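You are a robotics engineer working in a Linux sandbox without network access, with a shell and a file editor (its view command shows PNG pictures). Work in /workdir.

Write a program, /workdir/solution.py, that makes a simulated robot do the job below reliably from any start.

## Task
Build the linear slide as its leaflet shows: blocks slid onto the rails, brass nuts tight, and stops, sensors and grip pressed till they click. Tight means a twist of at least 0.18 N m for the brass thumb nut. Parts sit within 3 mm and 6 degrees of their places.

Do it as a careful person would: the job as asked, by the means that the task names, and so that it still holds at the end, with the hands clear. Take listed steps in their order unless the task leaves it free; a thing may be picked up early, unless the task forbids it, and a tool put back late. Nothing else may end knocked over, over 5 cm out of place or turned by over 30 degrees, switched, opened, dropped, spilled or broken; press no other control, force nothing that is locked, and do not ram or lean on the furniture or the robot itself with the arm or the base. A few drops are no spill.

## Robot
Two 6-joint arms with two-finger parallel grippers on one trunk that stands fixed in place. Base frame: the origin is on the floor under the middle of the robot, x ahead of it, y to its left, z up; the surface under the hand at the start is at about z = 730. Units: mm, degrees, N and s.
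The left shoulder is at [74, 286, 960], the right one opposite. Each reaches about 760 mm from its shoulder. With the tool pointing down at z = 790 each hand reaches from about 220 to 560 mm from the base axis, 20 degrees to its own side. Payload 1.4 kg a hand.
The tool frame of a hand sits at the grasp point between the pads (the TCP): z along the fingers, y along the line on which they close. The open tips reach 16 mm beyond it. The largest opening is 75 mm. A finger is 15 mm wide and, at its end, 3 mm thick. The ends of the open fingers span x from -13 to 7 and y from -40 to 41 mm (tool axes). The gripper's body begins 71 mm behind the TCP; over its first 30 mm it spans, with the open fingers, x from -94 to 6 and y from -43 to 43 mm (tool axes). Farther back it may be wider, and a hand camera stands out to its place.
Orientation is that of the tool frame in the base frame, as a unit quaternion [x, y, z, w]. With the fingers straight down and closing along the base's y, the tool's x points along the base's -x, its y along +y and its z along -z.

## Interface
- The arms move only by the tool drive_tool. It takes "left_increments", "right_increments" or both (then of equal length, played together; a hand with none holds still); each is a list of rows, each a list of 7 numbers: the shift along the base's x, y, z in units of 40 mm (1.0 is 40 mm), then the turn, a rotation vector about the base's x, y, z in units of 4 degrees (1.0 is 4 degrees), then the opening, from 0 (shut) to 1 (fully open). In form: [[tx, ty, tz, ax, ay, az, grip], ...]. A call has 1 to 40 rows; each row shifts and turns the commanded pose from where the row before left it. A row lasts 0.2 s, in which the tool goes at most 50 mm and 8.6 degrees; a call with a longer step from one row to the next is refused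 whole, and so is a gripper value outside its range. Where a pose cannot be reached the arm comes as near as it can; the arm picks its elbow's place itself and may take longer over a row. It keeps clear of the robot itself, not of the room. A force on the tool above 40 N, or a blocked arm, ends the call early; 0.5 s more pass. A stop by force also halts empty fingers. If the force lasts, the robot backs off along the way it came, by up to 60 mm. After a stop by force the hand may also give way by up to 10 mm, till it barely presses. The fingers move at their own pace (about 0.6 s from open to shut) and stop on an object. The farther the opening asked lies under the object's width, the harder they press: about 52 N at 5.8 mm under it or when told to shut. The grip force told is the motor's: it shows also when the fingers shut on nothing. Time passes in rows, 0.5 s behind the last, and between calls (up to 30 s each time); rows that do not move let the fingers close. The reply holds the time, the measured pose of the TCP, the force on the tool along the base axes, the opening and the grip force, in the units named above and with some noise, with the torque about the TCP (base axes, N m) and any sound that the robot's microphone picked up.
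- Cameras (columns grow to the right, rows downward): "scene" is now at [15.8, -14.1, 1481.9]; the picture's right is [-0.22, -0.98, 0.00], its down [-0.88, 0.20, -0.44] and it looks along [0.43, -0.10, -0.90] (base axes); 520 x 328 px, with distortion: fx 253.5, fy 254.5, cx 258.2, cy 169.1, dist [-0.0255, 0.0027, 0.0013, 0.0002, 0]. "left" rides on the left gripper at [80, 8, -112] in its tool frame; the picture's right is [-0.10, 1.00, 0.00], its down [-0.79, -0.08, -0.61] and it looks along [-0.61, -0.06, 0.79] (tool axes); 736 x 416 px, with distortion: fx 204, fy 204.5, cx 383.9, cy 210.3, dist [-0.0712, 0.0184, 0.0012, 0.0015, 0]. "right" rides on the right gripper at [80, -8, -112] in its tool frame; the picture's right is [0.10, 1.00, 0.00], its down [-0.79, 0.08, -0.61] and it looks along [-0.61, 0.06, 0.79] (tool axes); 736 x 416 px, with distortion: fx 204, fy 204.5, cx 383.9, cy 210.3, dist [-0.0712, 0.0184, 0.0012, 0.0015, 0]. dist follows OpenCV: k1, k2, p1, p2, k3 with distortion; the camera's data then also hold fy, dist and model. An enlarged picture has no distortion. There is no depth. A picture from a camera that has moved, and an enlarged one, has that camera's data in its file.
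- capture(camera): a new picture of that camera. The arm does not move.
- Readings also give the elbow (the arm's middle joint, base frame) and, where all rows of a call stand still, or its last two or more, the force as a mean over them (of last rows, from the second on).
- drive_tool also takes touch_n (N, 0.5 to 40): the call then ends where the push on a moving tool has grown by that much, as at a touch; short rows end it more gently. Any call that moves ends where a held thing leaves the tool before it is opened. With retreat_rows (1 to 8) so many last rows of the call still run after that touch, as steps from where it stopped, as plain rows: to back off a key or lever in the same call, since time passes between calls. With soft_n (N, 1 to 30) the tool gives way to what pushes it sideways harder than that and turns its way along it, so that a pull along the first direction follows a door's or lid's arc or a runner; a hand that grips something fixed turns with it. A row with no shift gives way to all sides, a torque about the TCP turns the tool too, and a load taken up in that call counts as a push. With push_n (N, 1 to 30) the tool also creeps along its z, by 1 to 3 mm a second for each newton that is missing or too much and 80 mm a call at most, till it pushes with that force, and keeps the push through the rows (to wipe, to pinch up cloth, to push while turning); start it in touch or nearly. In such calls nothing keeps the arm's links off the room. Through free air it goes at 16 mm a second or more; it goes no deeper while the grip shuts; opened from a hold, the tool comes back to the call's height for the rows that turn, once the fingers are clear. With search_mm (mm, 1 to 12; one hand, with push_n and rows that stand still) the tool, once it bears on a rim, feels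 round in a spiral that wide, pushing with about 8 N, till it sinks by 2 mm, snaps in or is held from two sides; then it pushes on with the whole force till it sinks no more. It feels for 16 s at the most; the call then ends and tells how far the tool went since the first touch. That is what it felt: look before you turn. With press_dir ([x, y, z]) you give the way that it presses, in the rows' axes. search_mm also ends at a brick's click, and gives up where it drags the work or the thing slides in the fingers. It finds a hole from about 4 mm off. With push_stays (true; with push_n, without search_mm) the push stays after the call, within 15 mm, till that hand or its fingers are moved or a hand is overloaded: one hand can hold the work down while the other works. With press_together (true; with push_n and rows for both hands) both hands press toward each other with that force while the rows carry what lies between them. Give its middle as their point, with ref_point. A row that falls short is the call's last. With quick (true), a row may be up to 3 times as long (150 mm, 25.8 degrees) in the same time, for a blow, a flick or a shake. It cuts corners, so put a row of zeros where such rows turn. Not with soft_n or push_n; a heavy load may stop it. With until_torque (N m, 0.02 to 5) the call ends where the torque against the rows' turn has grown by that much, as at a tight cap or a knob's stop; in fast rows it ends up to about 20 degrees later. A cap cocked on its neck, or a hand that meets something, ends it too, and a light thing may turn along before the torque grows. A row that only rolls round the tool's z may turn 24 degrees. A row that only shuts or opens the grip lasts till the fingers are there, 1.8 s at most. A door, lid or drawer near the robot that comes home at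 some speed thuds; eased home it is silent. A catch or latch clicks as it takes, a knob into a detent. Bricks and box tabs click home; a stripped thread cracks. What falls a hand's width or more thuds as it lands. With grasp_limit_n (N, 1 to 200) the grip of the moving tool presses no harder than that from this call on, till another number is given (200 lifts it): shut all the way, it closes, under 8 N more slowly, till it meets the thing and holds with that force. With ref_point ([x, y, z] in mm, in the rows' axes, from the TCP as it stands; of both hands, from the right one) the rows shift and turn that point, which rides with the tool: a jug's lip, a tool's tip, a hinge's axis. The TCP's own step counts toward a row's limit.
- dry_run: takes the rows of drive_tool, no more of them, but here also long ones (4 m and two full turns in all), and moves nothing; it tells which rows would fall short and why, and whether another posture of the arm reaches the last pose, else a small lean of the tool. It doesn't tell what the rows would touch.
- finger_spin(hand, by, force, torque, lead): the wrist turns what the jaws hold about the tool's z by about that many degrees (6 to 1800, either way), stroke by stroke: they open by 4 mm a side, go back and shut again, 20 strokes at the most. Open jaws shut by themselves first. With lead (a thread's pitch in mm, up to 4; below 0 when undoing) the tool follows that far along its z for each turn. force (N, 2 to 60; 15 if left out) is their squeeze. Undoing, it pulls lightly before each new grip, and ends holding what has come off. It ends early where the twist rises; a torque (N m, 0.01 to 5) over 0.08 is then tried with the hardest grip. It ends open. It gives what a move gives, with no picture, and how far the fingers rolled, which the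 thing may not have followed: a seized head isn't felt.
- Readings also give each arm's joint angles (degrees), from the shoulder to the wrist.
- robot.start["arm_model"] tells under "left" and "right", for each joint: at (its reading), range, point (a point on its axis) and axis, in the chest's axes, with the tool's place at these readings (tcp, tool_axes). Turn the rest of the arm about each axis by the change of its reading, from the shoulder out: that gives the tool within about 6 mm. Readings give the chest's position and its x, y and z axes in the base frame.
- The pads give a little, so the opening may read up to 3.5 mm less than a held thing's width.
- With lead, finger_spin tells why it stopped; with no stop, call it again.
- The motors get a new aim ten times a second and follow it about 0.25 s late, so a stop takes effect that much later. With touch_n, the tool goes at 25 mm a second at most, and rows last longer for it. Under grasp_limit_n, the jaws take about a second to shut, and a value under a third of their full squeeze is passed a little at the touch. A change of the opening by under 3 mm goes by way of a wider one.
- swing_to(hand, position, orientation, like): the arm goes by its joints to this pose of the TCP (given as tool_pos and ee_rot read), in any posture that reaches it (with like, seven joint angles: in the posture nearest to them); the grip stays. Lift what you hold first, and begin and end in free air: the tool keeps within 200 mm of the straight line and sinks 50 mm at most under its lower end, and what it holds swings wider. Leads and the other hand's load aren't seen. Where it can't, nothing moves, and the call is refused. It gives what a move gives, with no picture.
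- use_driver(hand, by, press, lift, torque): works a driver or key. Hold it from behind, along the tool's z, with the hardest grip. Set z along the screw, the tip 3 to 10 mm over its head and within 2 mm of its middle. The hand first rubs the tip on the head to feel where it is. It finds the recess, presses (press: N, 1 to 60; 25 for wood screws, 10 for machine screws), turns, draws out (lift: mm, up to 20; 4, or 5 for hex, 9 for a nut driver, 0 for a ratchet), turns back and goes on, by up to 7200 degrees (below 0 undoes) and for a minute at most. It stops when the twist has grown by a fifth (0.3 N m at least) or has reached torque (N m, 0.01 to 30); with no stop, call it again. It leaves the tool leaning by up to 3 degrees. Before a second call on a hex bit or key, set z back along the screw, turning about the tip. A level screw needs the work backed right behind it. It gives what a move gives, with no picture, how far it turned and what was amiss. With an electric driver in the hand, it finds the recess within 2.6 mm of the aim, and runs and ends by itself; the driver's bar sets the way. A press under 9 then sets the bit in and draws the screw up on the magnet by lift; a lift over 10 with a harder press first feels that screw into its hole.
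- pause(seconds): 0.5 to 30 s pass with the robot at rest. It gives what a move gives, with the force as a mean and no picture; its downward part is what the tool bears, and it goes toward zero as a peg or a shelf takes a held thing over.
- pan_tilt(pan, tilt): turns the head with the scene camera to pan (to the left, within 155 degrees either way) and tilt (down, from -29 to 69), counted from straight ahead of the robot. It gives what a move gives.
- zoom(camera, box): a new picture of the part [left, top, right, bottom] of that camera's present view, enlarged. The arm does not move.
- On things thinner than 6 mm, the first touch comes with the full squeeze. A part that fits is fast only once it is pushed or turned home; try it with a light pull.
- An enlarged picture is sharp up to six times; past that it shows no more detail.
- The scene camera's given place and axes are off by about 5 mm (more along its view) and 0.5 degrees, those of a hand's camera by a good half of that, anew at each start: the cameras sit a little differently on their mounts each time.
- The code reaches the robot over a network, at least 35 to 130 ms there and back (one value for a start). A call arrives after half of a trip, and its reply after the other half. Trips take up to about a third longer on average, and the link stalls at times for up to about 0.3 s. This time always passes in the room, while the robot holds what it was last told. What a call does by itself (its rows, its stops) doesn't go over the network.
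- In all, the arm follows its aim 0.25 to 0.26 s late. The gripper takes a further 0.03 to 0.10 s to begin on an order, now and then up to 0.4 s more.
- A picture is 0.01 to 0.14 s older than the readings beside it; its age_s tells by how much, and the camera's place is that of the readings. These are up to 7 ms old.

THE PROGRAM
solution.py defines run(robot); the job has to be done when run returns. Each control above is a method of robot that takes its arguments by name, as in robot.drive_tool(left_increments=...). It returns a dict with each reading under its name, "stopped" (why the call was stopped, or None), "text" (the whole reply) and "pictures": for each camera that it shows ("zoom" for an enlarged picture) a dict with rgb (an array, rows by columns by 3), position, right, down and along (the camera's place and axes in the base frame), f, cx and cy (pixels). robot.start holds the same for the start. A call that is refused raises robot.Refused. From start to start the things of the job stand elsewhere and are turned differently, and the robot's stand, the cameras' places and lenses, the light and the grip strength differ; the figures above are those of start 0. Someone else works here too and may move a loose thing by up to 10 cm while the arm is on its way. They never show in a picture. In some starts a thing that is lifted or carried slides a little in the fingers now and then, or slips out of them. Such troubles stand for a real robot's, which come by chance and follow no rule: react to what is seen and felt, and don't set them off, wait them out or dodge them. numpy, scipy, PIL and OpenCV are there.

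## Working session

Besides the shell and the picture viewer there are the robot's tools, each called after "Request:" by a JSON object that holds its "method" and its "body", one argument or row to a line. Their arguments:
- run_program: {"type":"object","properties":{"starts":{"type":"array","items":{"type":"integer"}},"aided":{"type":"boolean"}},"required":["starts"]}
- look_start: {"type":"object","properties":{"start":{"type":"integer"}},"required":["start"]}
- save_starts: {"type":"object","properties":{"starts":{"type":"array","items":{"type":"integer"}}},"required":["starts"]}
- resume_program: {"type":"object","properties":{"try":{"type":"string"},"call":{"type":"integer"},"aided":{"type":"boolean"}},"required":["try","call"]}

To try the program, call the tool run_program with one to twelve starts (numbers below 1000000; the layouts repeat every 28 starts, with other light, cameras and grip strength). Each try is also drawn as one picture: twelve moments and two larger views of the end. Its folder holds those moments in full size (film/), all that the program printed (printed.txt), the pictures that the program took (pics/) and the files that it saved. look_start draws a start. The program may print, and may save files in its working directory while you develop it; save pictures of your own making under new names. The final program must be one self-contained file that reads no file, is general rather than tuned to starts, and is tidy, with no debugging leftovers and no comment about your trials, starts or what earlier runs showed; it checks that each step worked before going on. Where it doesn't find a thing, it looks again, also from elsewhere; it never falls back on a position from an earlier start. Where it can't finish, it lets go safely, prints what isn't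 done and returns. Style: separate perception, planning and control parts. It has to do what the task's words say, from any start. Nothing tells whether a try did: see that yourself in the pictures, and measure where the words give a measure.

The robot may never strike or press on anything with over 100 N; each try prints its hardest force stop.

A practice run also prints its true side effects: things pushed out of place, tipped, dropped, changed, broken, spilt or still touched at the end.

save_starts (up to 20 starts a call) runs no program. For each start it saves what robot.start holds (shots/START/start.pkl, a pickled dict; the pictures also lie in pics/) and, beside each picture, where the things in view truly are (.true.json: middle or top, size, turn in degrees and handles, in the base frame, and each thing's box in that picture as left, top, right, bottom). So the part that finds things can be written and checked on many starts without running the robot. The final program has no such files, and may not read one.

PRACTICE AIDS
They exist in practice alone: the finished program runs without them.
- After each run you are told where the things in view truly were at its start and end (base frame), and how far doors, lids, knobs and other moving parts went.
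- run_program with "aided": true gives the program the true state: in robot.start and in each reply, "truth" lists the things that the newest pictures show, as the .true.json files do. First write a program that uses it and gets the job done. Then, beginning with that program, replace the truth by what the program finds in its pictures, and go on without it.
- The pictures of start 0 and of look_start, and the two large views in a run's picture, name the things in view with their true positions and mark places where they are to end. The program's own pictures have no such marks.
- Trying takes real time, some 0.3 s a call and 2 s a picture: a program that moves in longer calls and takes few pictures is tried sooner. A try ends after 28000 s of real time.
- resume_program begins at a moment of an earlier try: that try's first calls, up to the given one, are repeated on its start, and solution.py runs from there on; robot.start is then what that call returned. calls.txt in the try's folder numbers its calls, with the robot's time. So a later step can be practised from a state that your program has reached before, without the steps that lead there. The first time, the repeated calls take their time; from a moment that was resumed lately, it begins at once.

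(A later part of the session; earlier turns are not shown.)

```bash
cd /workdir && cat src/p0_head.py src/p1_shapes.py src/p2_kinds.py
```

```text
"""Builds the linear slide of the leaflet with two soft arms.

Parts of this file: geometry and kinematics, part models, perception, planning, control, and the job.
Lengths are in mm. Poses are 4x4 matrices. Angles are in radians unless a name says otherwise.
"""
import contextlib
import functools
import itertools
import math

import cv2
import numpy as np

cv2.setNumThreads(1)

DEG = math.pi / 180
HANDS = ("left", "right")
MAT_Z = 730.0
UP = np.array([0.0, 0.0, 1.0])


# ---------------------------------------------------------------------------------------------------
# Geometry and kinematics
# ---------------------------------------------------------------------------------------------------

def norm(v):
    return float(np.linalg.norm(v))


def unit(v):
    v = np.asarray(v, float)
    return v / (np.linalg.norm(v, axis=-1, keepdims=True) + 1e-12)


def wrap(angle, period=2 * math.pi):
    return (angle + period / 2) % period - period / 2


def rot(vector):
    return cv2.Rodrigues(np.asarray(vector, float).reshape(3, 1))[0]


def rotvec(R):
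    return cv2.Rodrigues(np.ascontiguousarray(R[:3, :3]))[0].ravel()


def rot_x(a):
    c, s = math.cos(a), math.sin(a)
    return np.array([[1, 0, 0], [0, c, -s], [0, s, c]])


def rot_y(a):
    c, s = math.cos(a), math.sin(a)
    return np.array([[c, 0, s], [0, 1, 0], [-s, 0, c]])


def rot_z(a):
    c, s = math.cos(a), math.sin(a)
    return np.array([[c, -s, 0], [s, c, 0], [0, 0, 1]])


def pose(p=(0, 0, 0), R=None):
    T = np.eye(4)
    T[:3, 3] = p
    if R is not None:
        T[:3, :3] = R
    return T


def flat_pose(x, y, z=0.0, yaw=0.0):
    return pose((x, y, z), rot_z(yaw))


def inv(T):
    return np.linalg.inv(T)


def apply(T, points):
    return np.asarray(points, float) @ T[:3, :3].T + T[:3, 3]


def apply_all(poses, points):
    return np.asarray(points, float) @ poses[:, :3, :3].transpose(0, 2, 1) + poses[:, None, :3, 3]


def shifted(T, by):
    return pose(by) @ T


def raised(T, by):
    return shifted(T, UP * by)


def turned(T, vector, about):
    """T turned by a rotation vector about a point."""
    R = rot(vector)
    return pose(about + R @ (T[:3, 3] - about), R @ T[:3, :3])


def nudged(T, twist):
    """T shifted by twist[:3] and turned about its own origin by twist[3:], both along the outer axes."""
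    return pose(T[:3, 3] + twist[:3], rot(twist[3:]) @ T[:3, :3])


def twist_between(A, B):
    """The twist that nudges A into B."""
    return np.r_[B[:3, 3] - A[:3, 3], rotvec(B[:3, :3] @ A[:3, :3].T)]


def between(A, B, share):
    return nudged(A, share * twist_between(A, B))


def apart(A, B):
    return norm(A[:3, 3] - B[:3, 3])


def yaw_of(T):
    return math.atan2(T[1, 0], T[0, 0])


def tilt_of(T):
    return math.acos(np.clip(T[2, 2], -1, 1))


def quat_matrix(q):
    x, y, z, w = unit(q)
    return np.array([[1 - 2 * (y * y + z * z), 2 * (x * y - z * w), 2 * (x * z + y * w)],
                     [2 * (x * y + z * w), 1 - 2 * (x * x + z * z), 2 * (y * z - x * w)],
                     [2 * (x * z - y * w), 2 * (y * z + x * w), 1 - 2 * (x * x + y * y)]])


TOOL_DOWN = np.diag([-1.0, 1.0, -1.0])


def tool_rotation(heading, lean=0.0, roll=0.0):
    """Fingers down, facing the heading, with their tips swung ahead by lean and sideways by roll."""
    return rot_z(heading) @ rot_x(roll) @ rot_y(-lean) @ TOOL_DOWN


def heading_of(T):
    return math.atan2(-T[0, 1], T[1, 1])


class Kinematics:
    """One arm. Its joints: swing, shoulder, elbow, wrist pitch, wrist yaw and roll."""

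    SHOULDER, UPPER, FORE, WRIST = 20.0, 264.0, (245.0, 60.0), 74.0
    TCP = np.array([-44.0, 0.0, -166.3])

    def __init__(self, hand):
        side = 1 if hand == "left" else -1
        self.base = np.array([60.0, 300.0 * side, 960.0])
        self.sign = np.array([-side, 1, 1, 1, side, side])
        ends = np.array([self.from_readings([-148, -88, 0, 2, -88, 2, -118]),
                         self.from_readings([173, 118, 0, 175, 88, 178, 118])])
        self.low, self.high = ends.min(0), ends.max(0)

    def from_readings(self, degrees):
        return (np.delete(np.asarray(degrees, float), 2) - [0, 0, 90, 90, 90, 0]) * self.sign * DEG

    def chain(self, q):
        """The tool's pose, and a point and the direction of each joint's axis."""
        R0 = rot_z(q[0])
        shoulder = self.base + R0[:, 0] * self.SHOULDER
        elbow = shoulder + R0 @ rot_y(q[1])[:, 2] * self.UPPER
        wrist = elbow + R0 @ rot_y(q[1] + q[2]) @ [self.FORE[0], 0, self.FORE[1]]
        R3 = R0 @ rot_y(q[1] + q[2] + q[3])
        centre = wrist - R3[:, 2] * self.WRIST
        R5 = R3 @ rot_x(q[4]) @ rot_z(q[5])
        points = np.array([self.base, shoulder, elbow, wrist, centre, centre])
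        axes = np.array([UP, R0[:, 1], R0[:, 1], R0[:, 1], R3[:, 0], R5[:, 2]])
        return pose(centre + R5 @ self.TCP, R5 @ TOOL_DOWN), points, axes

    def forward(self, q):
        return self.chain(q)[0]

    def jacobian(self, q, at=(0, 0, 0)):
        """The twist that each joint gives to a point of the tool."""
        T, points, axes = self.chain(q)
        return np.vstack([np.cross(axes, apply(T, at) - points).T, axes.T])

    def inverse(self, T):
        """Elbow-up joints for one or many poses, and the mm of stretch that the arm has left there."""
        R = T[..., :3, :3] @ TOOL_DOWN
        centre = T[..., :3, 3] - R @ self.TCP - self.base
        swing = np.arctan2(centre[..., 1], centre[..., 0])
        c, s = np.cos(swing)[..., None], np.sin(swing)[..., None]
        ahead, aside = c * R[..., 0, :] + s * R[..., 1, :], c * R[..., 1, :] - s * R[..., 0, :]
        yaw = np.arcsin(np.clip(-aside[..., 2], -1, 1))
        pitch, roll = np.arctan2(ahead[..., 2], R[..., 2, 2]), np.arctan2(aside[..., 0], aside[..., 1])
        r = np.hypot(centre[..., 0], centre[..., 1]) - self.SHOULDER + self.WRIST * np.sin(pitch)
        z = centre[..., 2] + self.WRIST * np.cos(pitch)
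        span, fore = np.hypot(r, z), math.hypot(*self.FORE)
        bend = np.arccos(np.clip((span ** 2 - self.UPPER ** 2 - fore ** 2) / (2 * self.UPPER * fore), -1, 0.985))
        shoulder = np.arctan2(r, z) - np.arctan2(fore * np.sin(bend), self.UPPER + fore * np.cos(bend))
        elbow = bend - math.atan2(*self.FORE)
        return np.stack([swing, shoulder, elbow, pitch - shoulder - elbow, yaw, roll], -1), self.UPPER + fore - span

    def room(self, q):
        """The least angle that a joint has left to an end of its range."""
        return np.minimum(q - self.low, self.high - q).min(-1)


# ---------------------------------------------------------------------------------------------------
# Models of the parts and of the gripper
# ---------------------------------------------------------------------------------------------------

UNSEEN = (0, 0)


def rectangle(length, width, z, x=0.0, y=0.0):
    return np.array([[x + a * length / 2, y + b * width / 2, z] for a, b in ((-1, -1), (1, -1), (1, 1), (-1, 1))])


def section(x, width, low, high):
    return np.array([[x, -width / 2, low], [x, width / 2, low], [x, width / 2, high], [x, -width / 2, high]])


def circle(radius, z, x=0.0, y=0.0, count=16):
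    a = np.arange(count) * 2 * math.pi / count
    return np.column_stack([x + radius * np.cos(a), y + radius * np.sin(a), np.full(count, float(z))])


class Shape:
    """Convex solids, which hide what is behind them, and sampled edges, which are looked for in pictures.

    An edge sample holds a point, a tangent, the normals of its two faces, the length that it stands for,
    and how well it shows as an outline and as a crease. A solid's tint tells whether it has the colour
    by which its part is found (1), may have it (0), or has another (-1).
    """

    def __init__(self):
        self.edges = np.zeros((0, 15))
        self.barrels, self.solids, self.patches = [], [], []
        self.corners = np.zeros((0, 3))
        self.tint = 1

    def tinted(self, tint):
        self.tint = tint
        return self

    def patch(self, corners, tint):
        self.patches.append((corners, tint))
        return self

    def _edge(self, points, tangents, first, second, length, outline, crease):
        columns = [np.broadcast_to(c, (len(points), 3))
                   for c in (points, tangents, first, second, (length, outline, crease))]
        self.edges = np.vstack([self.edges, np.hstack(columns)])

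    def line(self, a, b, first=UP, second=UP, outline=1.0, crease=1.0):
        a, b = np.asarray(a, float), np.asarray(b, float)
        length = norm(b - a)
        count = int(length / (1.2 if length > 100 else 0.6) + 0.01)
        if count > 0 and max(outline, crease) > 0:
            t = (np.arange(count)[:, None] + 0.5) / count
            self._edge(a + t * (b - a), unit(b - a), first, second, length / count, outline, crease)
        return self

    def ring(self, radius, z, x=0.0, y=0.0, below=(0, 1), above=(0, 1), outline=1.0, crease=1.0):
        """A circular edge; its faces' normals are given as (outward, upward)."""
        count = 12 * math.ceil(radius * 0.85)
        out = circle(1, 0, count=count)
        self._edge(out * radius + (x, y, z), np.cross(UP, out), out * below[0] + UP * below[1],
                   out * above[0] + UP * above[1], 2 * math.pi * radius / count, outline, crease)
        return self

    def prism(self, low, high, foot=(0.3, 0.3), sides=(0.6, 0.2), top=(1.0, 0.8)):
        """The convex solid between two polygons, with weights (outline, crease) for its three kinds of edges."""
        low, high = np.asarray(low, float), np.asarray(high, float)
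        corners = np.vstack([low, high])
        middle, after = corners.mean(0), np.roll(np.arange(len(low)), -1)
        anchors = np.vstack([(low + high + low[after] + high[after]) / 4, low[:1], high[:1]])
        normals = unit(np.vstack([np.cross(high[after] - low, high - low[after]),
                                  [np.cross(p[1] - p[0], p[2] - p[0]) for p in (low, high)]]))
        normals *= np.sign(np.sum(normals * (anchors - middle), 1))[:, None]
        self.solids.append((normals, np.sum(normals * anchors, 1), middle,
                            np.linalg.norm(corners - middle, axis=1).max()))
        self.corners = np.vstack([self.corners, corners])
        for i, j in enumerate(after):
            self.line(low[i], low[j], normals[i], normals[-2], *foot)
            self.line(high[i], high[j], normals[i], normals[-1], *top)
            self.line(low[j], high[j], normals[i], normals[j], *sides)
        return self.patch(corners, self.tint)

    def bulk(self, low, high):
        return self.prism(low, high, UNSEEN, UNSEEN, UNSEEN)

    def lathe(self, profile, x=0.0, y=0.0, foot=(0.3, 0.3), outline=1.0, crease=0.5):
        """A round solid about an upright axis; the profile lists (radius, z) upwards."""
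        steps = list(zip(profile, profile[1:]))
        normals = [(0, -1)] + [unit((b[1] - a[1], a[0] - b[0])) for a, b in steps] + [(0, 1)]
        for i, (radius, z) in enumerate(profile):
            self.ring(radius, z, x, y, normals[i], normals[i + 1], *(foot if i == 0 else (outline, crease)))
        for a, b in steps:
            self.bulk(circle(*a, x, y, 12), circle(*b, x, y, 12))
            if a[0] == b[0]:
                self.barrels.append((x, y, a[0], a[1], b[1], outline))
        return self

    def seen_edges(self, eye):
        """Points, tangents, lengths and weights of the edges that face an eye in the shape's frame."""
        e = self.edges
        sight = unit(eye - e[:, :3])
        first, second = np.sum(sight * e[:, 6:9], 1), np.sum(sight * e[:, 9:12], 1)
        weight = np.where(np.minimum(first, second) > 0, e[:, 14], e[:, 13]) * (np.maximum(first, second) > 0.1)
        parts = [np.column_stack([e[:, :6], e[:, 12], weight])[weight > 0]]
        for x, y, radius, low, high, outline in self.barrels:
            distance = math.hypot(eye[0] - x, eye[1] - y)
            if distance > radius * 1.2:
                z = np.arange(low + 0.3, high, 0.6)
                for side in (-1, 1):
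                    a = math.atan2(eye[1] - y, eye[0] - x) + side * math.acos(radius / distance)
                    rows = np.tile([x + radius * math.cos(a), y + radius * math.sin(a), 0, 0, 0, 1, 0.6, outline],
                                   (len(z), 1))
                    rows[:, 2] = z
                    parts.append(rows)
        return np.vstack(parts)

    def hides(self, eye, points, grow):
        """Which sight lines from the eye to the points pass through the shape, grown by some mm."""
        hidden = np.zeros(len(points), bool)
        sight = points - eye
        length = np.linalg.norm(sight, axis=1) + 1e-9
        for normals, offsets, middle, radius in self.solids:
            ahead = sight @ (middle - eye) / length
            miss = norm(middle - eye) ** 2 - ahead ** 2 + (ahead - np.clip(ahead, 0, length)) ** 2
            near = np.flatnonzero(miss < (radius + 2 * max(grow, 0)) ** 2)
            if len(near):
                rate = sight[near] @ normals.T
                t = (offsets + grow - normals @ eye) / np.where(np.abs(rate) < 1e-9, 1e-9, rate)
                enter, leave = np.where(rate < 0, t, 0).max(1), np.where(rate >= 0, t, 1).min(1)
                hidden[near] |= np.maximum(enter, 0) < np.minimum(leave, 1)
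        return hidden


SIGNS = (-1, 1)
CORNERS = list(itertools.product(SIGNS, SIGNS))
BED_TOP, RAIL_Y, RAIL_HEIGHT, BLOCK_X, BLOCK_HEIGHT, TABLE_TOP, STOP_X = 14.0, 36.0, 14.0, 28.2, 22.0, 8.0, 86.0
HOLDER_TOP, HOLDER_HOLES = 25.4, (-78.0, -26.0, 26.0, 78.0)
PIN_LENGTH, RIDE, ENTRY_X, PITCH = 22.0, 2.0, 134.0, 1.0
# Twists in N m. Both lie well above the 0.18 that is asked for, as the wrist's friction is only roughly known.
TWIST_AIM, TWIST_LEAST = 0.38, 0.28


def bed_shape(pin=11.0, pin_r=2.4, scale_pin=11.0, tab=8.2, tab_l=15.0, tab_w=7.0, plate=12.0):
    top = BED_TOP
    shape = Shape().prism(rectangle(330, 170, top - plate), rectangle(330, 170, top), foot=(0.2, 0.2), top=(1, 0.5)).tinted(0)
    for a, b in CORNERS:
        shape.ring(2.95, top, a * STOP_X, b * RAIL_Y)
        shape.lathe([(pin_r, top), (pin_r, top + pin - 2), (1.5, top + pin)], a * 50, b * RAIL_Y, UNSEEN, 0.7, 1)
    for a in SIGNS:
        shape.lathe([(pin_r, top), (pin_r, top + scale_pin - 2), (1.5, top + scale_pin)], a * 62, -73, UNSEEN, 0.7, 1)
        shoulder = rectangle(tab_l, tab_w, top + tab - 2, a * 50, 73)
        shape.prism(rectangle(tab_l, tab_w, top, a * 50, 73), shoulder, sides=(0.3, 0))
        shape.prism(shoulder, rectangle(tab_l - 2, tab_w - 2, top + tab, a * 50, 73), foot=UNSEEN)
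    return shape


def rail_shape(width=16.0, flat=97.8, tip=103.0, nose_w=12.3, nose_z=11.0, hole=2.9):
    shape = Shape().prism(rectangle(2 * flat, width, 12), rectangle(2 * flat, width, RAIL_HEIGHT), UNSEEN, UNSEEN)
    shape.tinted(0).bulk(rectangle(2 * flat, width, 0), rectangle(2 * flat, width, 12))
    for a in SIGNS:
        shape.ring(hole, RAIL_HEIGHT, a * 50).ring(hole, RAIL_HEIGHT, a * STOP_X)
        shape.bulk(section(a * flat, width, 0, RAIL_HEIGHT), section(a * tip, nose_w, 0, nose_z))
        slope = unit((a * (RAIL_HEIGHT - nose_z), 0, tip - flat))
        shape.line((a * tip, -nose_w / 2, nose_z), (a * tip, nose_w / 2, nose_z), slope, slope)
        for b in SIGNS:
            shape.line((a * flat, b * width / 2, RAIL_HEIGHT), (a * tip, b * nose_w / 2, nose_z), slope, slope)
    return shape


def block_shape(length=56.0, width=34.0, steel=20.1, stud=2.8, tip=2.0, top=42.0, bevel=1.0, slot_w=17.2, slot_z=12.6,
                lip=4.0, neck=13.0):
    shape = Shape().tinted(0).prism(rectangle(length, width, 0), rectangle(length, width, BLOCK_HEIGHT), UNSEEN)
    shape.patch(rectangle(2 * steel, width, BLOCK_HEIGHT), -1)
    for a in SIGNS:
        end, out = a * length / 2, (a, 0, 0)
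        shape.patch(np.vstack([section(x, width, 0, BLOCK_HEIGHT) for x in (end, a * steel)]), 1)
        shape.line((a * steel, -width / 2, BLOCK_HEIGHT), (a * steel, width / 2, BLOCK_HEIGHT))
        shape.line((end, -slot_w / 2, slot_z), (end, slot_w / 2, slot_z), out, out)
        for b in SIGNS:
            outline = [(slot_w, slot_z), (slot_w, lip), (neck, lip), (neck, 0), (width, 0)]
            for (w0, z0), (w1, z1) in zip(outline, outline[1:]):
                shape.line((end, b * w0 / 2, z0), (end, b * w1 / 2, z1), out, out, 0, 0.3 if z0 else 0.8)
            side = (0, b, 0)
            shape.line((a * steel, b * width / 2, 0), (a * steel, b * width / 2, BLOCK_HEIGHT), side, side, 0, 0.5)
            shape.line((a * steel, b * width / 2, 0), (end, b * width / 2, 0), side, side, 0, 0.5)
    return shape.lathe([(stud, BLOCK_HEIGHT), (stud, top - bevel), (tip, top)], foot=UNSEEN, outline=0.6)


def table_shape(length=110.0, width=108.0, hole=3.85, post=7.0, tip=5.7, top=36.0, bevel=2.0):
    shape = Shape().prism(rectangle(length, width, 6), rectangle(length, width, TABLE_TOP), UNSEEN, UNSEEN)
    shape.tinted(0).bulk(rectangle(length, width, 0), rectangle(length, width, 6))
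    for a, b in CORNERS:
        shape.ring(hole, TABLE_TOP, a * BLOCK_X, b * RAIL_Y, crease=2.0)
    return shape.lathe([(post, TABLE_TOP), (post, top - bevel), (tip, top)], foot=UNSEEN, outline=0.6)


def bar_shape(length=144.0, width=16.0, height=14.0, hole=2.9):
    shape = Shape().prism(rectangle(length, width, 0), rectangle(length, width, height), (0.5, 0.5), top=(1, 0.4))
    return shape.ring(hole, height, 62).ring(hole, height, -62)


def nut_shape(radius=12.7, rim=12.2, low=5.0, top=15.0, bevel=0.8, hole=3.15, hub=7.0):
    shape = Shape().tinted(0).lathe([(hub, 0), (hub, low)], foot=(0.7, 0.7), outline=0.5, crease=0)
    shape.lathe([(radius, low), (radius, top - bevel), (rim, top)], foot=(0.5, 0.5))
    shape.ring(hole, top).ring(hole, 0, below=(0, -1), above=(0, -1))
    return shape.patch(circle(rim, top), 1).patch(circle(rim, low), 1)


def stop_shape(pin=2.5, tip=1.7, point=1.5, head=11.9, neck=22.0, bevel=2.5, rim=10.5, top=38.0):
    shape = Shape().tinted(-1).lathe([(tip, 0), (pin, point), (pin, neck)], foot=(0.5, 0.5), outline=0.7, crease=0.2)
    return shape.tinted(1).lathe([(head, neck), (head, top - bevel), (rim, top)], foot=(1, 0.6), crease=0.3)


def grip_shape(radius=12.9, shoulder=20.0, rim=9.0, top=26.0):
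    shape = Shape().tinted(0).lathe([(radius, 0), (radius, shoulder), (rim, top)], foot=(0.3, 0.3), crease=0.2)
    shape.patch(circle(rim + 1, top - 1), 1)
    return shape.ring(7.5, 0, below=(0, -1), above=(0, -1), crease=0.5)


def sensor_shape(length=28.0, width=16.0, top=25.4, lamp=2.5, lamp_z=26.0):
    return Shape().prism(rectangle(length, width, 0), rectangle(length, width, top), (0.6, 0.6)).ring(lamp, lamp_z)


def holder_shape():
    shape = Shape().prism(rectangle(190, 40, 0), rectangle(190, 40, HOLDER_TOP))
    for x in HOLDER_HOLES:
        shape.ring(3.35, HOLDER_TOP, x, crease=2.0)
    return shape


def box(length, width, low, high, x=0.0, y=0.0):
    """A volume: its middle, its half sizes, and the radius by which it is widened sideways."""
    return np.array([x, y, (low + high) / 2, length / 2, width / 2, (high - low) / 2, 0])


def drum(radius, low, high, x=0.0, y=0.0):
    return np.array([x, y, (low + high) / 2, 0, 0, (high - low) / 2, radius])


class Hold:
    """A way to pinch a part: where, across which of its axes and how wide, and how much worse it is than the best."""

    def __init__(self, centre, axis, width, cost=0.0, round_about=False):
        self.centre, self.axis, self.width, self.cost = np.array(centre, float), axis, width, cost
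        self.round_about = round_about


class Kind:
    """A sort of thing. It looks the same after a turn by 1/folds of a circle about its z; round things have 0 folds."""

    def __init__(self, name, count, colour, folds, shape, volumes, holds=(), tumbles=(), weight=0.0):
        self.name, self.count, self.colour, self.folds = name, count, colour, folds
        self.shape, self.volumes, self.holds, self.weight = shape, volumes, holds, weight
        self.middle = volumes[0][:3]
        self.size = 2 * np.linalg.norm(shape.corners - self.middle, axis=1).max()
        self.rests = [self.resting(R) for R in (np.eye(3), *tumbles)]

    def resting(self, R):
        """The pose with this rotation that lies on z = 0 with its middle over the origin."""
        middle = R @ self.middle
        return pose((-middle[0], -middle[1], -(self.shape.corners @ R[2]).min()), R)


ON_SIDE, ON_END, ON_HEAD = rot_x(90 * DEG), rot_y(90 * DEG), rot_y(180 * DEG)

BED = Kind("bed", 1, "dark", 1, bed_shape(),
           [box(330, 170, 0, BED_TOP)] + [drum(2.5, 0, 25, a * 50, b * RAIL_Y) for a, b in CORNERS]
           + [drum(2.5, 0, 25, a * 62, -73) for a in SIGNS] + [box(15, 7, 0, 22.5, a * 50, 73) for a in SIGNS])
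HOLDER = Kind("holder", 1, "wood", 2, holder_shape(), [box(190, 40, 0, HOLDER_TOP)])
RAIL = Kind("rail", 2, "light", 2, rail_shape(), [box(206, 16, 0, RAIL_HEIGHT)],
            [Hold((x, 0, 11), "y", 16, (x / 30) ** 2) for x in (0, -20, 20, -40, 40, -65, 65)], weight=3.0)
BLOCK = Kind("block", 4, "green", 2, block_shape(), [box(56, 34, 0, BLOCK_HEIGHT), drum(3, 22, 42)],
             [Hold((0, 0, 14), "y", 34), Hold((0, 0, 14), "x", 56, 1), Hold((0, 0, 33), "y", 5.6, 4, True)],
             [ON_SIDE, ON_END, rot_x(127 * DEG)], weight=1.2)
STOP = Kind("stop", 4, "red", 0, stop_shape(), [drum(12, PIN_LENGTH, 38), drum(2.5, 0, PIN_LENGTH)],
            [Hold((0, 0, 32.5), "y", 24), Hold((0, 0, 27.5), "y", 24, 0.5)], [ON_END, ON_HEAD, rot_y(66 * DEG)])
TABLE = Kind("table", 1, "light", 2, table_shape(), [box(110, 108, 0, TABLE_TOP), drum(7, 8, 36)],
             [Hold((0, 0, 24), "y", 14, 0, True)], weight=2.5)
NUT = Kind("nut", 4, "yellow", 0, nut_shape(), [drum(13, 0, 15)],
           [Hold((0, 0, 11.5), "y", 25.5), Hold((0, 0, 7.5), "y", 25.5, 1)], [ON_END, ON_HEAD])
GRIP = Kind("grip", 1, "dark", 0, grip_shape(), [drum(13, 0, 26)], [Hold((0, 0, 13), "y", 26)], [ON_END, ON_HEAD])
BLUE, YELLOW = (Kind(colour + " sensor", 1, colour, 2, sensor_shape(), [box(28, 16, 0, 25.4)],
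                     [Hold((0, 0, 16), "x", 28), Hold((0, 0, 16), "y", 16, 0.3), Hold((0, 0, 20.5), "x", 28, 0.8),
                      Hold((0, 4.5, 20.5), "x", 28, 2)],
                     [ON_SIDE, ON_END, ON_HEAD]) for colour in ("blue", "yellow"))
BAR = Kind("scale bar", 1, "light", 1, bar_shape(), [box(144, 16, 0, 14)],
           [Hold((x, 0, 11), "y", 16, (x / 40) ** 2) for x in (0, -22, 22, -45, 45)])
PART_KINDS = (TABLE, RAIL, BAR, BLOCK, STOP, YELLOW, NUT, BLUE, GRIP)

FULL_OPENING = 75.0
PINCH, TIP = np.array([-1.0, 0.0, 11.0]), np.array([0.0, 0.0, 16.0])
# A finger in sections along the tool's z: z, x of its far edge, its thickness at its near and at its far edge.
FINGER = np.array([[16.0, -5.7, 2.7, 2.7], [7.5, -14.3, 4.2, 3.2], [-11.3, -27.4, 7.6, 5.5], [-26.5, -35.5, 13.9, 8.0],
                   [-45.0, -66.0, 20.0, 12.0], [-56.0, -100.0, 23.5, 20.0], [-67.0, -100.0, 23.5, 23.5]])
FINGER_NEAR = 5.2


@functools.lru_cache(None)
def gripper_shape(opening):
    shape = Shape().bulk(rectangle(106, 130, -62, -44), rectangle(106, 130, -92, -44))
    shape.bulk(rectangle(70, 70, -92, -44), rectangle(70, 70, -220, -44))
    for a in SIGNS:
        y = opening / 2
        cuts = [np.array([[FINGER_NEAR, y, z], [FINGER_NEAR, y + thick, z], [far, y + thin, z], [far, y, z]])
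                * (1, a, 1) for z, far, thick, thin in FINGER]
        for low, high in zip(cuts, cuts[1:]):
            shape.bulk(low, high)
        for low, high in zip(cuts[:3], cuts[1:]):
            shape.line(low[1], high[1], (1, 0, 0), (1, 0, 0)).line(low[3], high[3], (0, -a, 0), (0, -a, 0))
        shape.line(cuts[0][0], cuts[0][1], (1, 0, 0), (1, 0, 0), 3, 3)
        shape.line(cuts[0][0], cuts[0][3], (0, -a, 0), (0, -a, 0))
    return shape


@functools.lru_cache(None)
def gripper_balls(opening):
    """Balls (x, y, z, radius) that cover the gripper's surface; all but the fingers' ends carry a margin."""
    balls = [(80, 0, -112, 22), (30, 0, -112, 12), (-44, 0, -125, 38), (-44, 0, -170, 45)]
    balls += [(x, y, -80, 14) for x in (-88, -44, 0) for y in (-38, 0, 38)]
    for z in (16, 12, 7.5, 2, -4, -11, -18, -26, -35, -45, -51, -56, -66):
        far, thick, thin = (np.interp(-z, -FINGER[:, 0], FINGER[:, i]) for i in (1, 2, 3))
        spots = [*np.linspace((FINGER_NEAR, thick), (far, thin), 3 if z > 0 else 4), (far, 0), (FINGER_NEAR, 0)]
        balls += [(x, a * (opening / 2 + y), z, max(-z / 10 - 2, 0)) for x, y in spots for a in SIGNS]
    return np.array(balls)


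COARSE_BALLS = np.array([(-10, 0, -5, 38), (-25, 0, -55, 55), (-75, 0, -65, 55), (60, 0, -112, 60), (-44, 0, -150, 85)])


def guard_balls(opening):
    """Balls about the gripper that the robot's own controller keeps off its trunk."""
    corners = [(x, a * (opening / 2 + y), z, 15) for x, y, z in ((3, 23.5, -55), (-90, 24.5, -59), (0, 4.5, 16))
               for a in SIGNS]
    return np.array([(80, 0, -112, 35), (-44, 0, -100, 45), (-44, 0, -166, 45), *corners])
```

```bash
cd /workdir && cat src/p3_view.py
```

```text
# ---------------------------------------------------------------------------------------------------
# Perception: laying models on pictures
# ---------------------------------------------------------------------------------------------------

class View:
    """A picture with its lens. Camera axes: x to the right, y down, z along the view."""

    def __init__(self, picture):
        self.rgb = np.ascontiguousarray(picture["rgb"], np.uint8)
        self.height, self.width = self.rgb.shape[:2]
        self.focal = np.array([picture["f"], picture.get("fy", picture["f"])], float)
        self.centre = np.array([picture["cx"], picture["cy"]], float)
        dist = picture.get("dist")
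        self.dist = np.zeros(5) if dist is None else np.asarray(dist, float)
        u, _, vt = np.linalg.svd(np.column_stack([picture["right"], picture["down"], picture["along"]]))
        self.told = pose(picture["position"], u @ vt)
        self.pose = self.told.copy()
        self._slopes = {}

    def pixels(self, points):
        """Pixels of points given in the camera's frame."""
        xy = points[..., :2] / np.maximum(points[..., 2:], 1.0)
        if self.dist.any():
            k1, k2, p1, p2, k3 = self.dist
            x, y = xy[..., 0], xy[..., 1]
            r2 = np.minimum(x * x + y * y, 9.0)
            gain = 1 + r2 * (k1 + r2 * (k2 + r2 * k3))
            xy = np.stack([x * gain + 2 * p1 * x * y + p2 * (r2 + 2 * x * x),
                           y * gain + p1 * (r2 + 2 * y * y) + 2 * p2 * x * y], -1)
        return xy * self.focal + self.centre

    def project(self, points):
        return self.pixels(apply(inv(self.pose), points))

    def rays(self, pixels):
        K = np.array([[self.focal[0], 0, self.centre[0]], [0, self.focal[1], self.centre[1]], [0, 0, 1]])
        stop = (cv2.TERM_CRITERIA_COUNT, 30, 0)
        xy = cv2.undistortPointsIter(np.asarray(pixels, float).reshape(-1, 1, 2), K, self.dist, None, None, stop)
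        return np.c_[xy.reshape(-1, 2), np.ones(len(xy))] @ self.pose[:3, :3].T

    def on_level(self, pixels, z):
        rays, eye = self.rays(pixels), self.pose[:3, 3]
        return eye + rays * ((z - eye[2]) / rays[:, 2:])

    def scale_at(self, point):
        """Pixels per mm at a point."""
        return self.focal[0] / max((point - self.pose[:3, 3]) @ self.pose[:3, 2], 20.0)

    def inside(self, pixels, border=2):
        return ((pixels[..., 0] >= border) & (pixels[..., 0] <= self.width - 1 - border)
                & (pixels[..., 1] >= border) & (pixels[..., 1] <= self.height - 1 - border))

    def slopes(self, blur):
        """Gradients of the picture's three channels, scaled so that dark edges count too."""
        if blur not in self._slopes:
            image = cv2.GaussianBlur(self.rgb.astype(np.float32), (0, 0), blur)
            level = cv2.blur(image.mean(2), (9, 9))[..., None]
            image = cv2.transform(image, np.array([[0.33, 0.34, 0.33], [1, -1, 0], [0.4, 0.4, -0.8]], np.float32))
            gain = (blur + 0.5) / 8 / np.sqrt((level + 25) / 125)
            self._slopes[blur] = (cv2.Sobel(image, -1, 1, 0) * gain, cv2.Sobel(image, -1, 0, 1) * gain)
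        return self._slopes[blur]

    def contrast(self, pixels, normals, blur):
        """Strength of edges that run across the normals, at an array of pixels for each normal."""
        grid = pixels.astype(np.float32)
        gx, gy = (cv2.remap(g, grid, None, cv2.INTER_LINEAR) for g in self.slopes(blur))
        nx, ny = (normals[:, i, None, None].astype(np.float32) for i in (0, 1))
        across = np.sqrt(np.sum((gx * nx + gy * ny) ** 2, -1))
        lengthwise = np.sqrt(np.sum((gy * nx - gx * ny) ** 2, -1))
        return np.maximum(across - 0.7 * lengthwise, 0)


class Body:
    """A shape at a pose; its blur is how far its outline may be off when it hides other things."""

    def __init__(self, shape, at, blur=0.7):
        self.shape, self.pose, self.blur = shape, at, blur

    def moved(self, motion):
        return Body(self.shape, motion @ self.pose, self.blur)

    def in_view(self, view):
        local = apply(inv(view.pose) @ self.pose, self.shape.corners)
        pixels = view.pixels(local)
        return local[:, 2].max() > 0 and np.all(pixels.max(0) > 0) and np.all(pixels.min(0) < (view.width, view.height))


def edge_samples(view, bodies, others=(), spacing=3.0):
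    """Points, tangents and weights of the bodies' edges that the view should show."""
    rows, owners, eye = [np.zeros((0, 7))], [], view.pose[:3, 3]
    bodies = [body for body in bodies if body.in_view(view)]
    for body in bodies:
        e = body.shape.seen_edges(apply(inv(body.pose), eye))
        points, tangents = apply(body.pose, e[:, :3]), e[:, 3:6] @ body.pose[:3, :3].T
        pixels = view.project(points)
        span = np.linalg.norm(view.project(points + tangents * e[:, 6:7]) - pixels, axis=1)
        span = np.minimum(span, spacing) * (view.inside(pixels, 3) & (unit(points - eye) @ view.pose[:3, 2] > 0.35))
        keep = np.diff(np.floor(np.r_[0, np.cumsum(span)] / spacing + 1e-6)) > 0
        rows.append(np.column_stack([points, tangents, e[:, 7]])[keep])
        owners += [id(body)] * int(keep.sum())
    rows, owners = np.vstack(rows), np.array(owners)
    for body in [other for other in others if other.in_view(view)] + bodies:
        back = inv(body.pose)
        local, local_eye, own = apply(back, rows[:, :3]), apply(back, eye), owners == id(body)
        hidden = np.zeros(len(rows), bool)
        for chosen, grow in ((own, -0.2), (~own, body.blur)):
            if chosen.any():
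                hidden[chosen] = body.shape.hides(local_eye, local[chosen], grow)
        rows, owners = rows[~hidden], owners[~hidden]
    return rows[:, :3], rows[:, 3:6], rows[:, 6]


def image_edges(view, points, tangents):
    pixels = view.project(points)
    along = unit(view.project(points + 0.2 * tangents) - pixels)
    return pixels, np.column_stack([-along[:, 1], along[:, 0]])


def match_edges(view, pixels, normals, reach):
    """For each sample the offsets and the quality of up to three picture edges across it."""
    blur = 0.7 if reach < 9 else 1.3
    step = 0.5 if reach < 5 else 1.0
    steps = np.arange(-reach - step, reach + 1.01 * step, step)
    value = view.contrast(pixels[:, None] + normals[:, None] * steps[:, None], normals, blur)
    before, mid, after = value[:, :-2], value[:, 1:-1], value[:, 2:]
    peaks = np.where((mid > before) & (mid >= after), mid, 0)
    best = np.argsort(-peaks, 1)[:, :3]
    before, mid, after, peaks = (np.take_along_axis(a, best, 1) for a in (before, mid, after, peaks))
    offsets = steps[1:-1][best] + step * np.clip((after - before) / (2 * (2 * mid - before - after) + 1e-6), -1, 1)
    quality = np.clip((peaks - 1.2) / 4.0, 0, 1) * np.sqrt(peaks / (peaks[:, :1] + 1e-6))
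    return offsets, quality


def slack(shift, turn, axes=np.eye(4)):
    """The covariance of a twist, from its spreads in mm and degrees along the axes of a pose."""
    spread = np.r_[np.broadcast_to(shift, 3), np.broadcast_to(turn, 3) * DEG]
    root = np.kron(np.eye(2), axes[:3, :3]) * np.maximum(spread, [1e-3] * 3 + [1e-5] * 3)
    return root @ root.T


FIXED = slack(0.03, 0.01)


def motion_about(point, twist):
    return nudged(pose(point), twist) @ pose(-point)


def pixel_rates(view, points, about):
    """How the points' pixels move with a twist about a point."""
    pixels = view.project(points)
    rate = np.stack([(view.project(points + 0.1 * axis) - pixels) / 0.1 for axis in np.eye(3)], -1)
    return np.concatenate([rate, np.cross((points - about)[:, None], rate)], -1)


class Fit:
    """A twist about a point that lays edges on a picture, with the share of them that it shows and their number."""

    def __init__(self, about, twist, cov, support=0.0, count=0.0):
        self.twist, self.cov, self.support, self.count = twist, cov, support, count
        self.motion = motion_about(about, twist)

    def good(self, support=0.6, count=25):
        return self.support >= support and self.count >= count


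def align(view, samples, about, cov, twist, reaches):
    """Refines a twist, searching so many pixels to each side of the edges in each round."""
    home, home_tangents, weights = samples
    prior = np.linalg.inv(cov)
    for reach in reaches:
        motion = motion_about(about, twist)
        points = apply(motion, home)
        pixels, normals = image_edges(view, points, home_tangents @ motion[:3, :3].T)
        J = np.einsum("ni,nij->nj", normals, pixel_rates(view, points, about + twist[:3]))
        offsets, quality = match_edges(view, pixels, normals, reach)
        step = np.zeros(6)
        for scale in np.geomspace(reach * 0.8, max(reach * 0.25, 0.7), 5):
            belief = quality / (1 + ((offsets - (J @ step)[:, None]) / scale) ** 2) ** 2
            pick = (np.arange(len(J)), belief.argmax(1))
            w = weights * belief[pick] * 0.25 / scale ** 2
            info = (J.T * w) @ J + prior
            step = np.linalg.solve(info, (J.T * w) @ offsets[pick] - prior @ twist)
        twist = twist + step
    close = quality * (np.abs(offsets - (J @ step)[:, None]) < 1.0 + 0.2 * view.scale_at(points.mean(0)))
    support = weights @ np.minimum(2 * close.max(1), 1) / weights.sum()
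    return Fit(about, twist, np.linalg.inv(info), float(support), float(weights.sum()))


def likely_shifts(view, samples, spread):
    """The shifts in pixels, within a covariance, that bring most edges onto edges of the picture."""
    points, tangents, weights = (column[::len(column) // 200 + 1] for column in samples)
    pixels, normals = image_edges(view, points, tangents)
    reach = np.clip(3.2 * np.sqrt(np.diag(spread)), 2, 70)
    step = max(1.5, reach.max() / 16)
    shifts = np.stack(np.meshgrid(*(np.arange(-int(r / step), int(r / step) + 1) * step for r in reach)), -1)
    flat = shifts.reshape(-1, 2)
    score = weights @ np.minimum(view.contrast(pixels[:, None] + flat, normals, 1.3 if step < 2.5 else 2.2), 8)
    score = score * (1 - 0.015 * np.sum(flat @ np.linalg.inv(spread) * flat, 1))
    score = score.reshape(shifts.shape[:2]).astype(np.float32)
    peaks = (score >= cv2.dilate(score, np.ones((3, 3)))) & (score >= min(0.75 * score.max(), score.max()))
    return shifts[peaks][np.argsort(-score[peaks])[:3]]


def locate(view, bodies, others, about, cov):
    """Fits bodies, which move as one by a twist of the given covariance, to a view."""
    samples = edge_samples(view, bodies, others)
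    if len(samples[0]) < 8:
        return Fit(about, np.zeros(6), cov)
    rates = pixel_rates(view, samples[0], about)
    mean = rates.mean(0)
    spread = mean @ cov @ mean.T + 0.3 * np.eye(2)
    gain = cov @ mean.T @ np.linalg.inv(spread)
    rest = math.sqrt(max(np.einsum("nij,jk,nik->", rates, cov - gain @ mean @ cov, rates) / len(rates), 0))
    reaches = [reach for reach in (16, 10, 6) if reach < 3 * rest] + [4, 2.5]
    best = None
    for shift in likely_shifts(view, samples, spread):
        fit = align(view, samples, about, cov, gain @ shift, reaches)
        if best is None or fit.support > best.support + 0.01:
            best = fit
        if best.support > 0.88:
            break
    if norm(mean @ best.twist) > 4:
        points, tangents, weights = edge_samples(view, [body.moved(best.motion) for body in bodies], others)
        if len(points) < 8:
            return Fit(about, np.zeros(6), cov)
        samples = (apply(inv(best.motion), points), tangents @ best.motion[:3, :3], weights)
    return align(view, samples, about, cov, best.twist, [2.5, 2])
```

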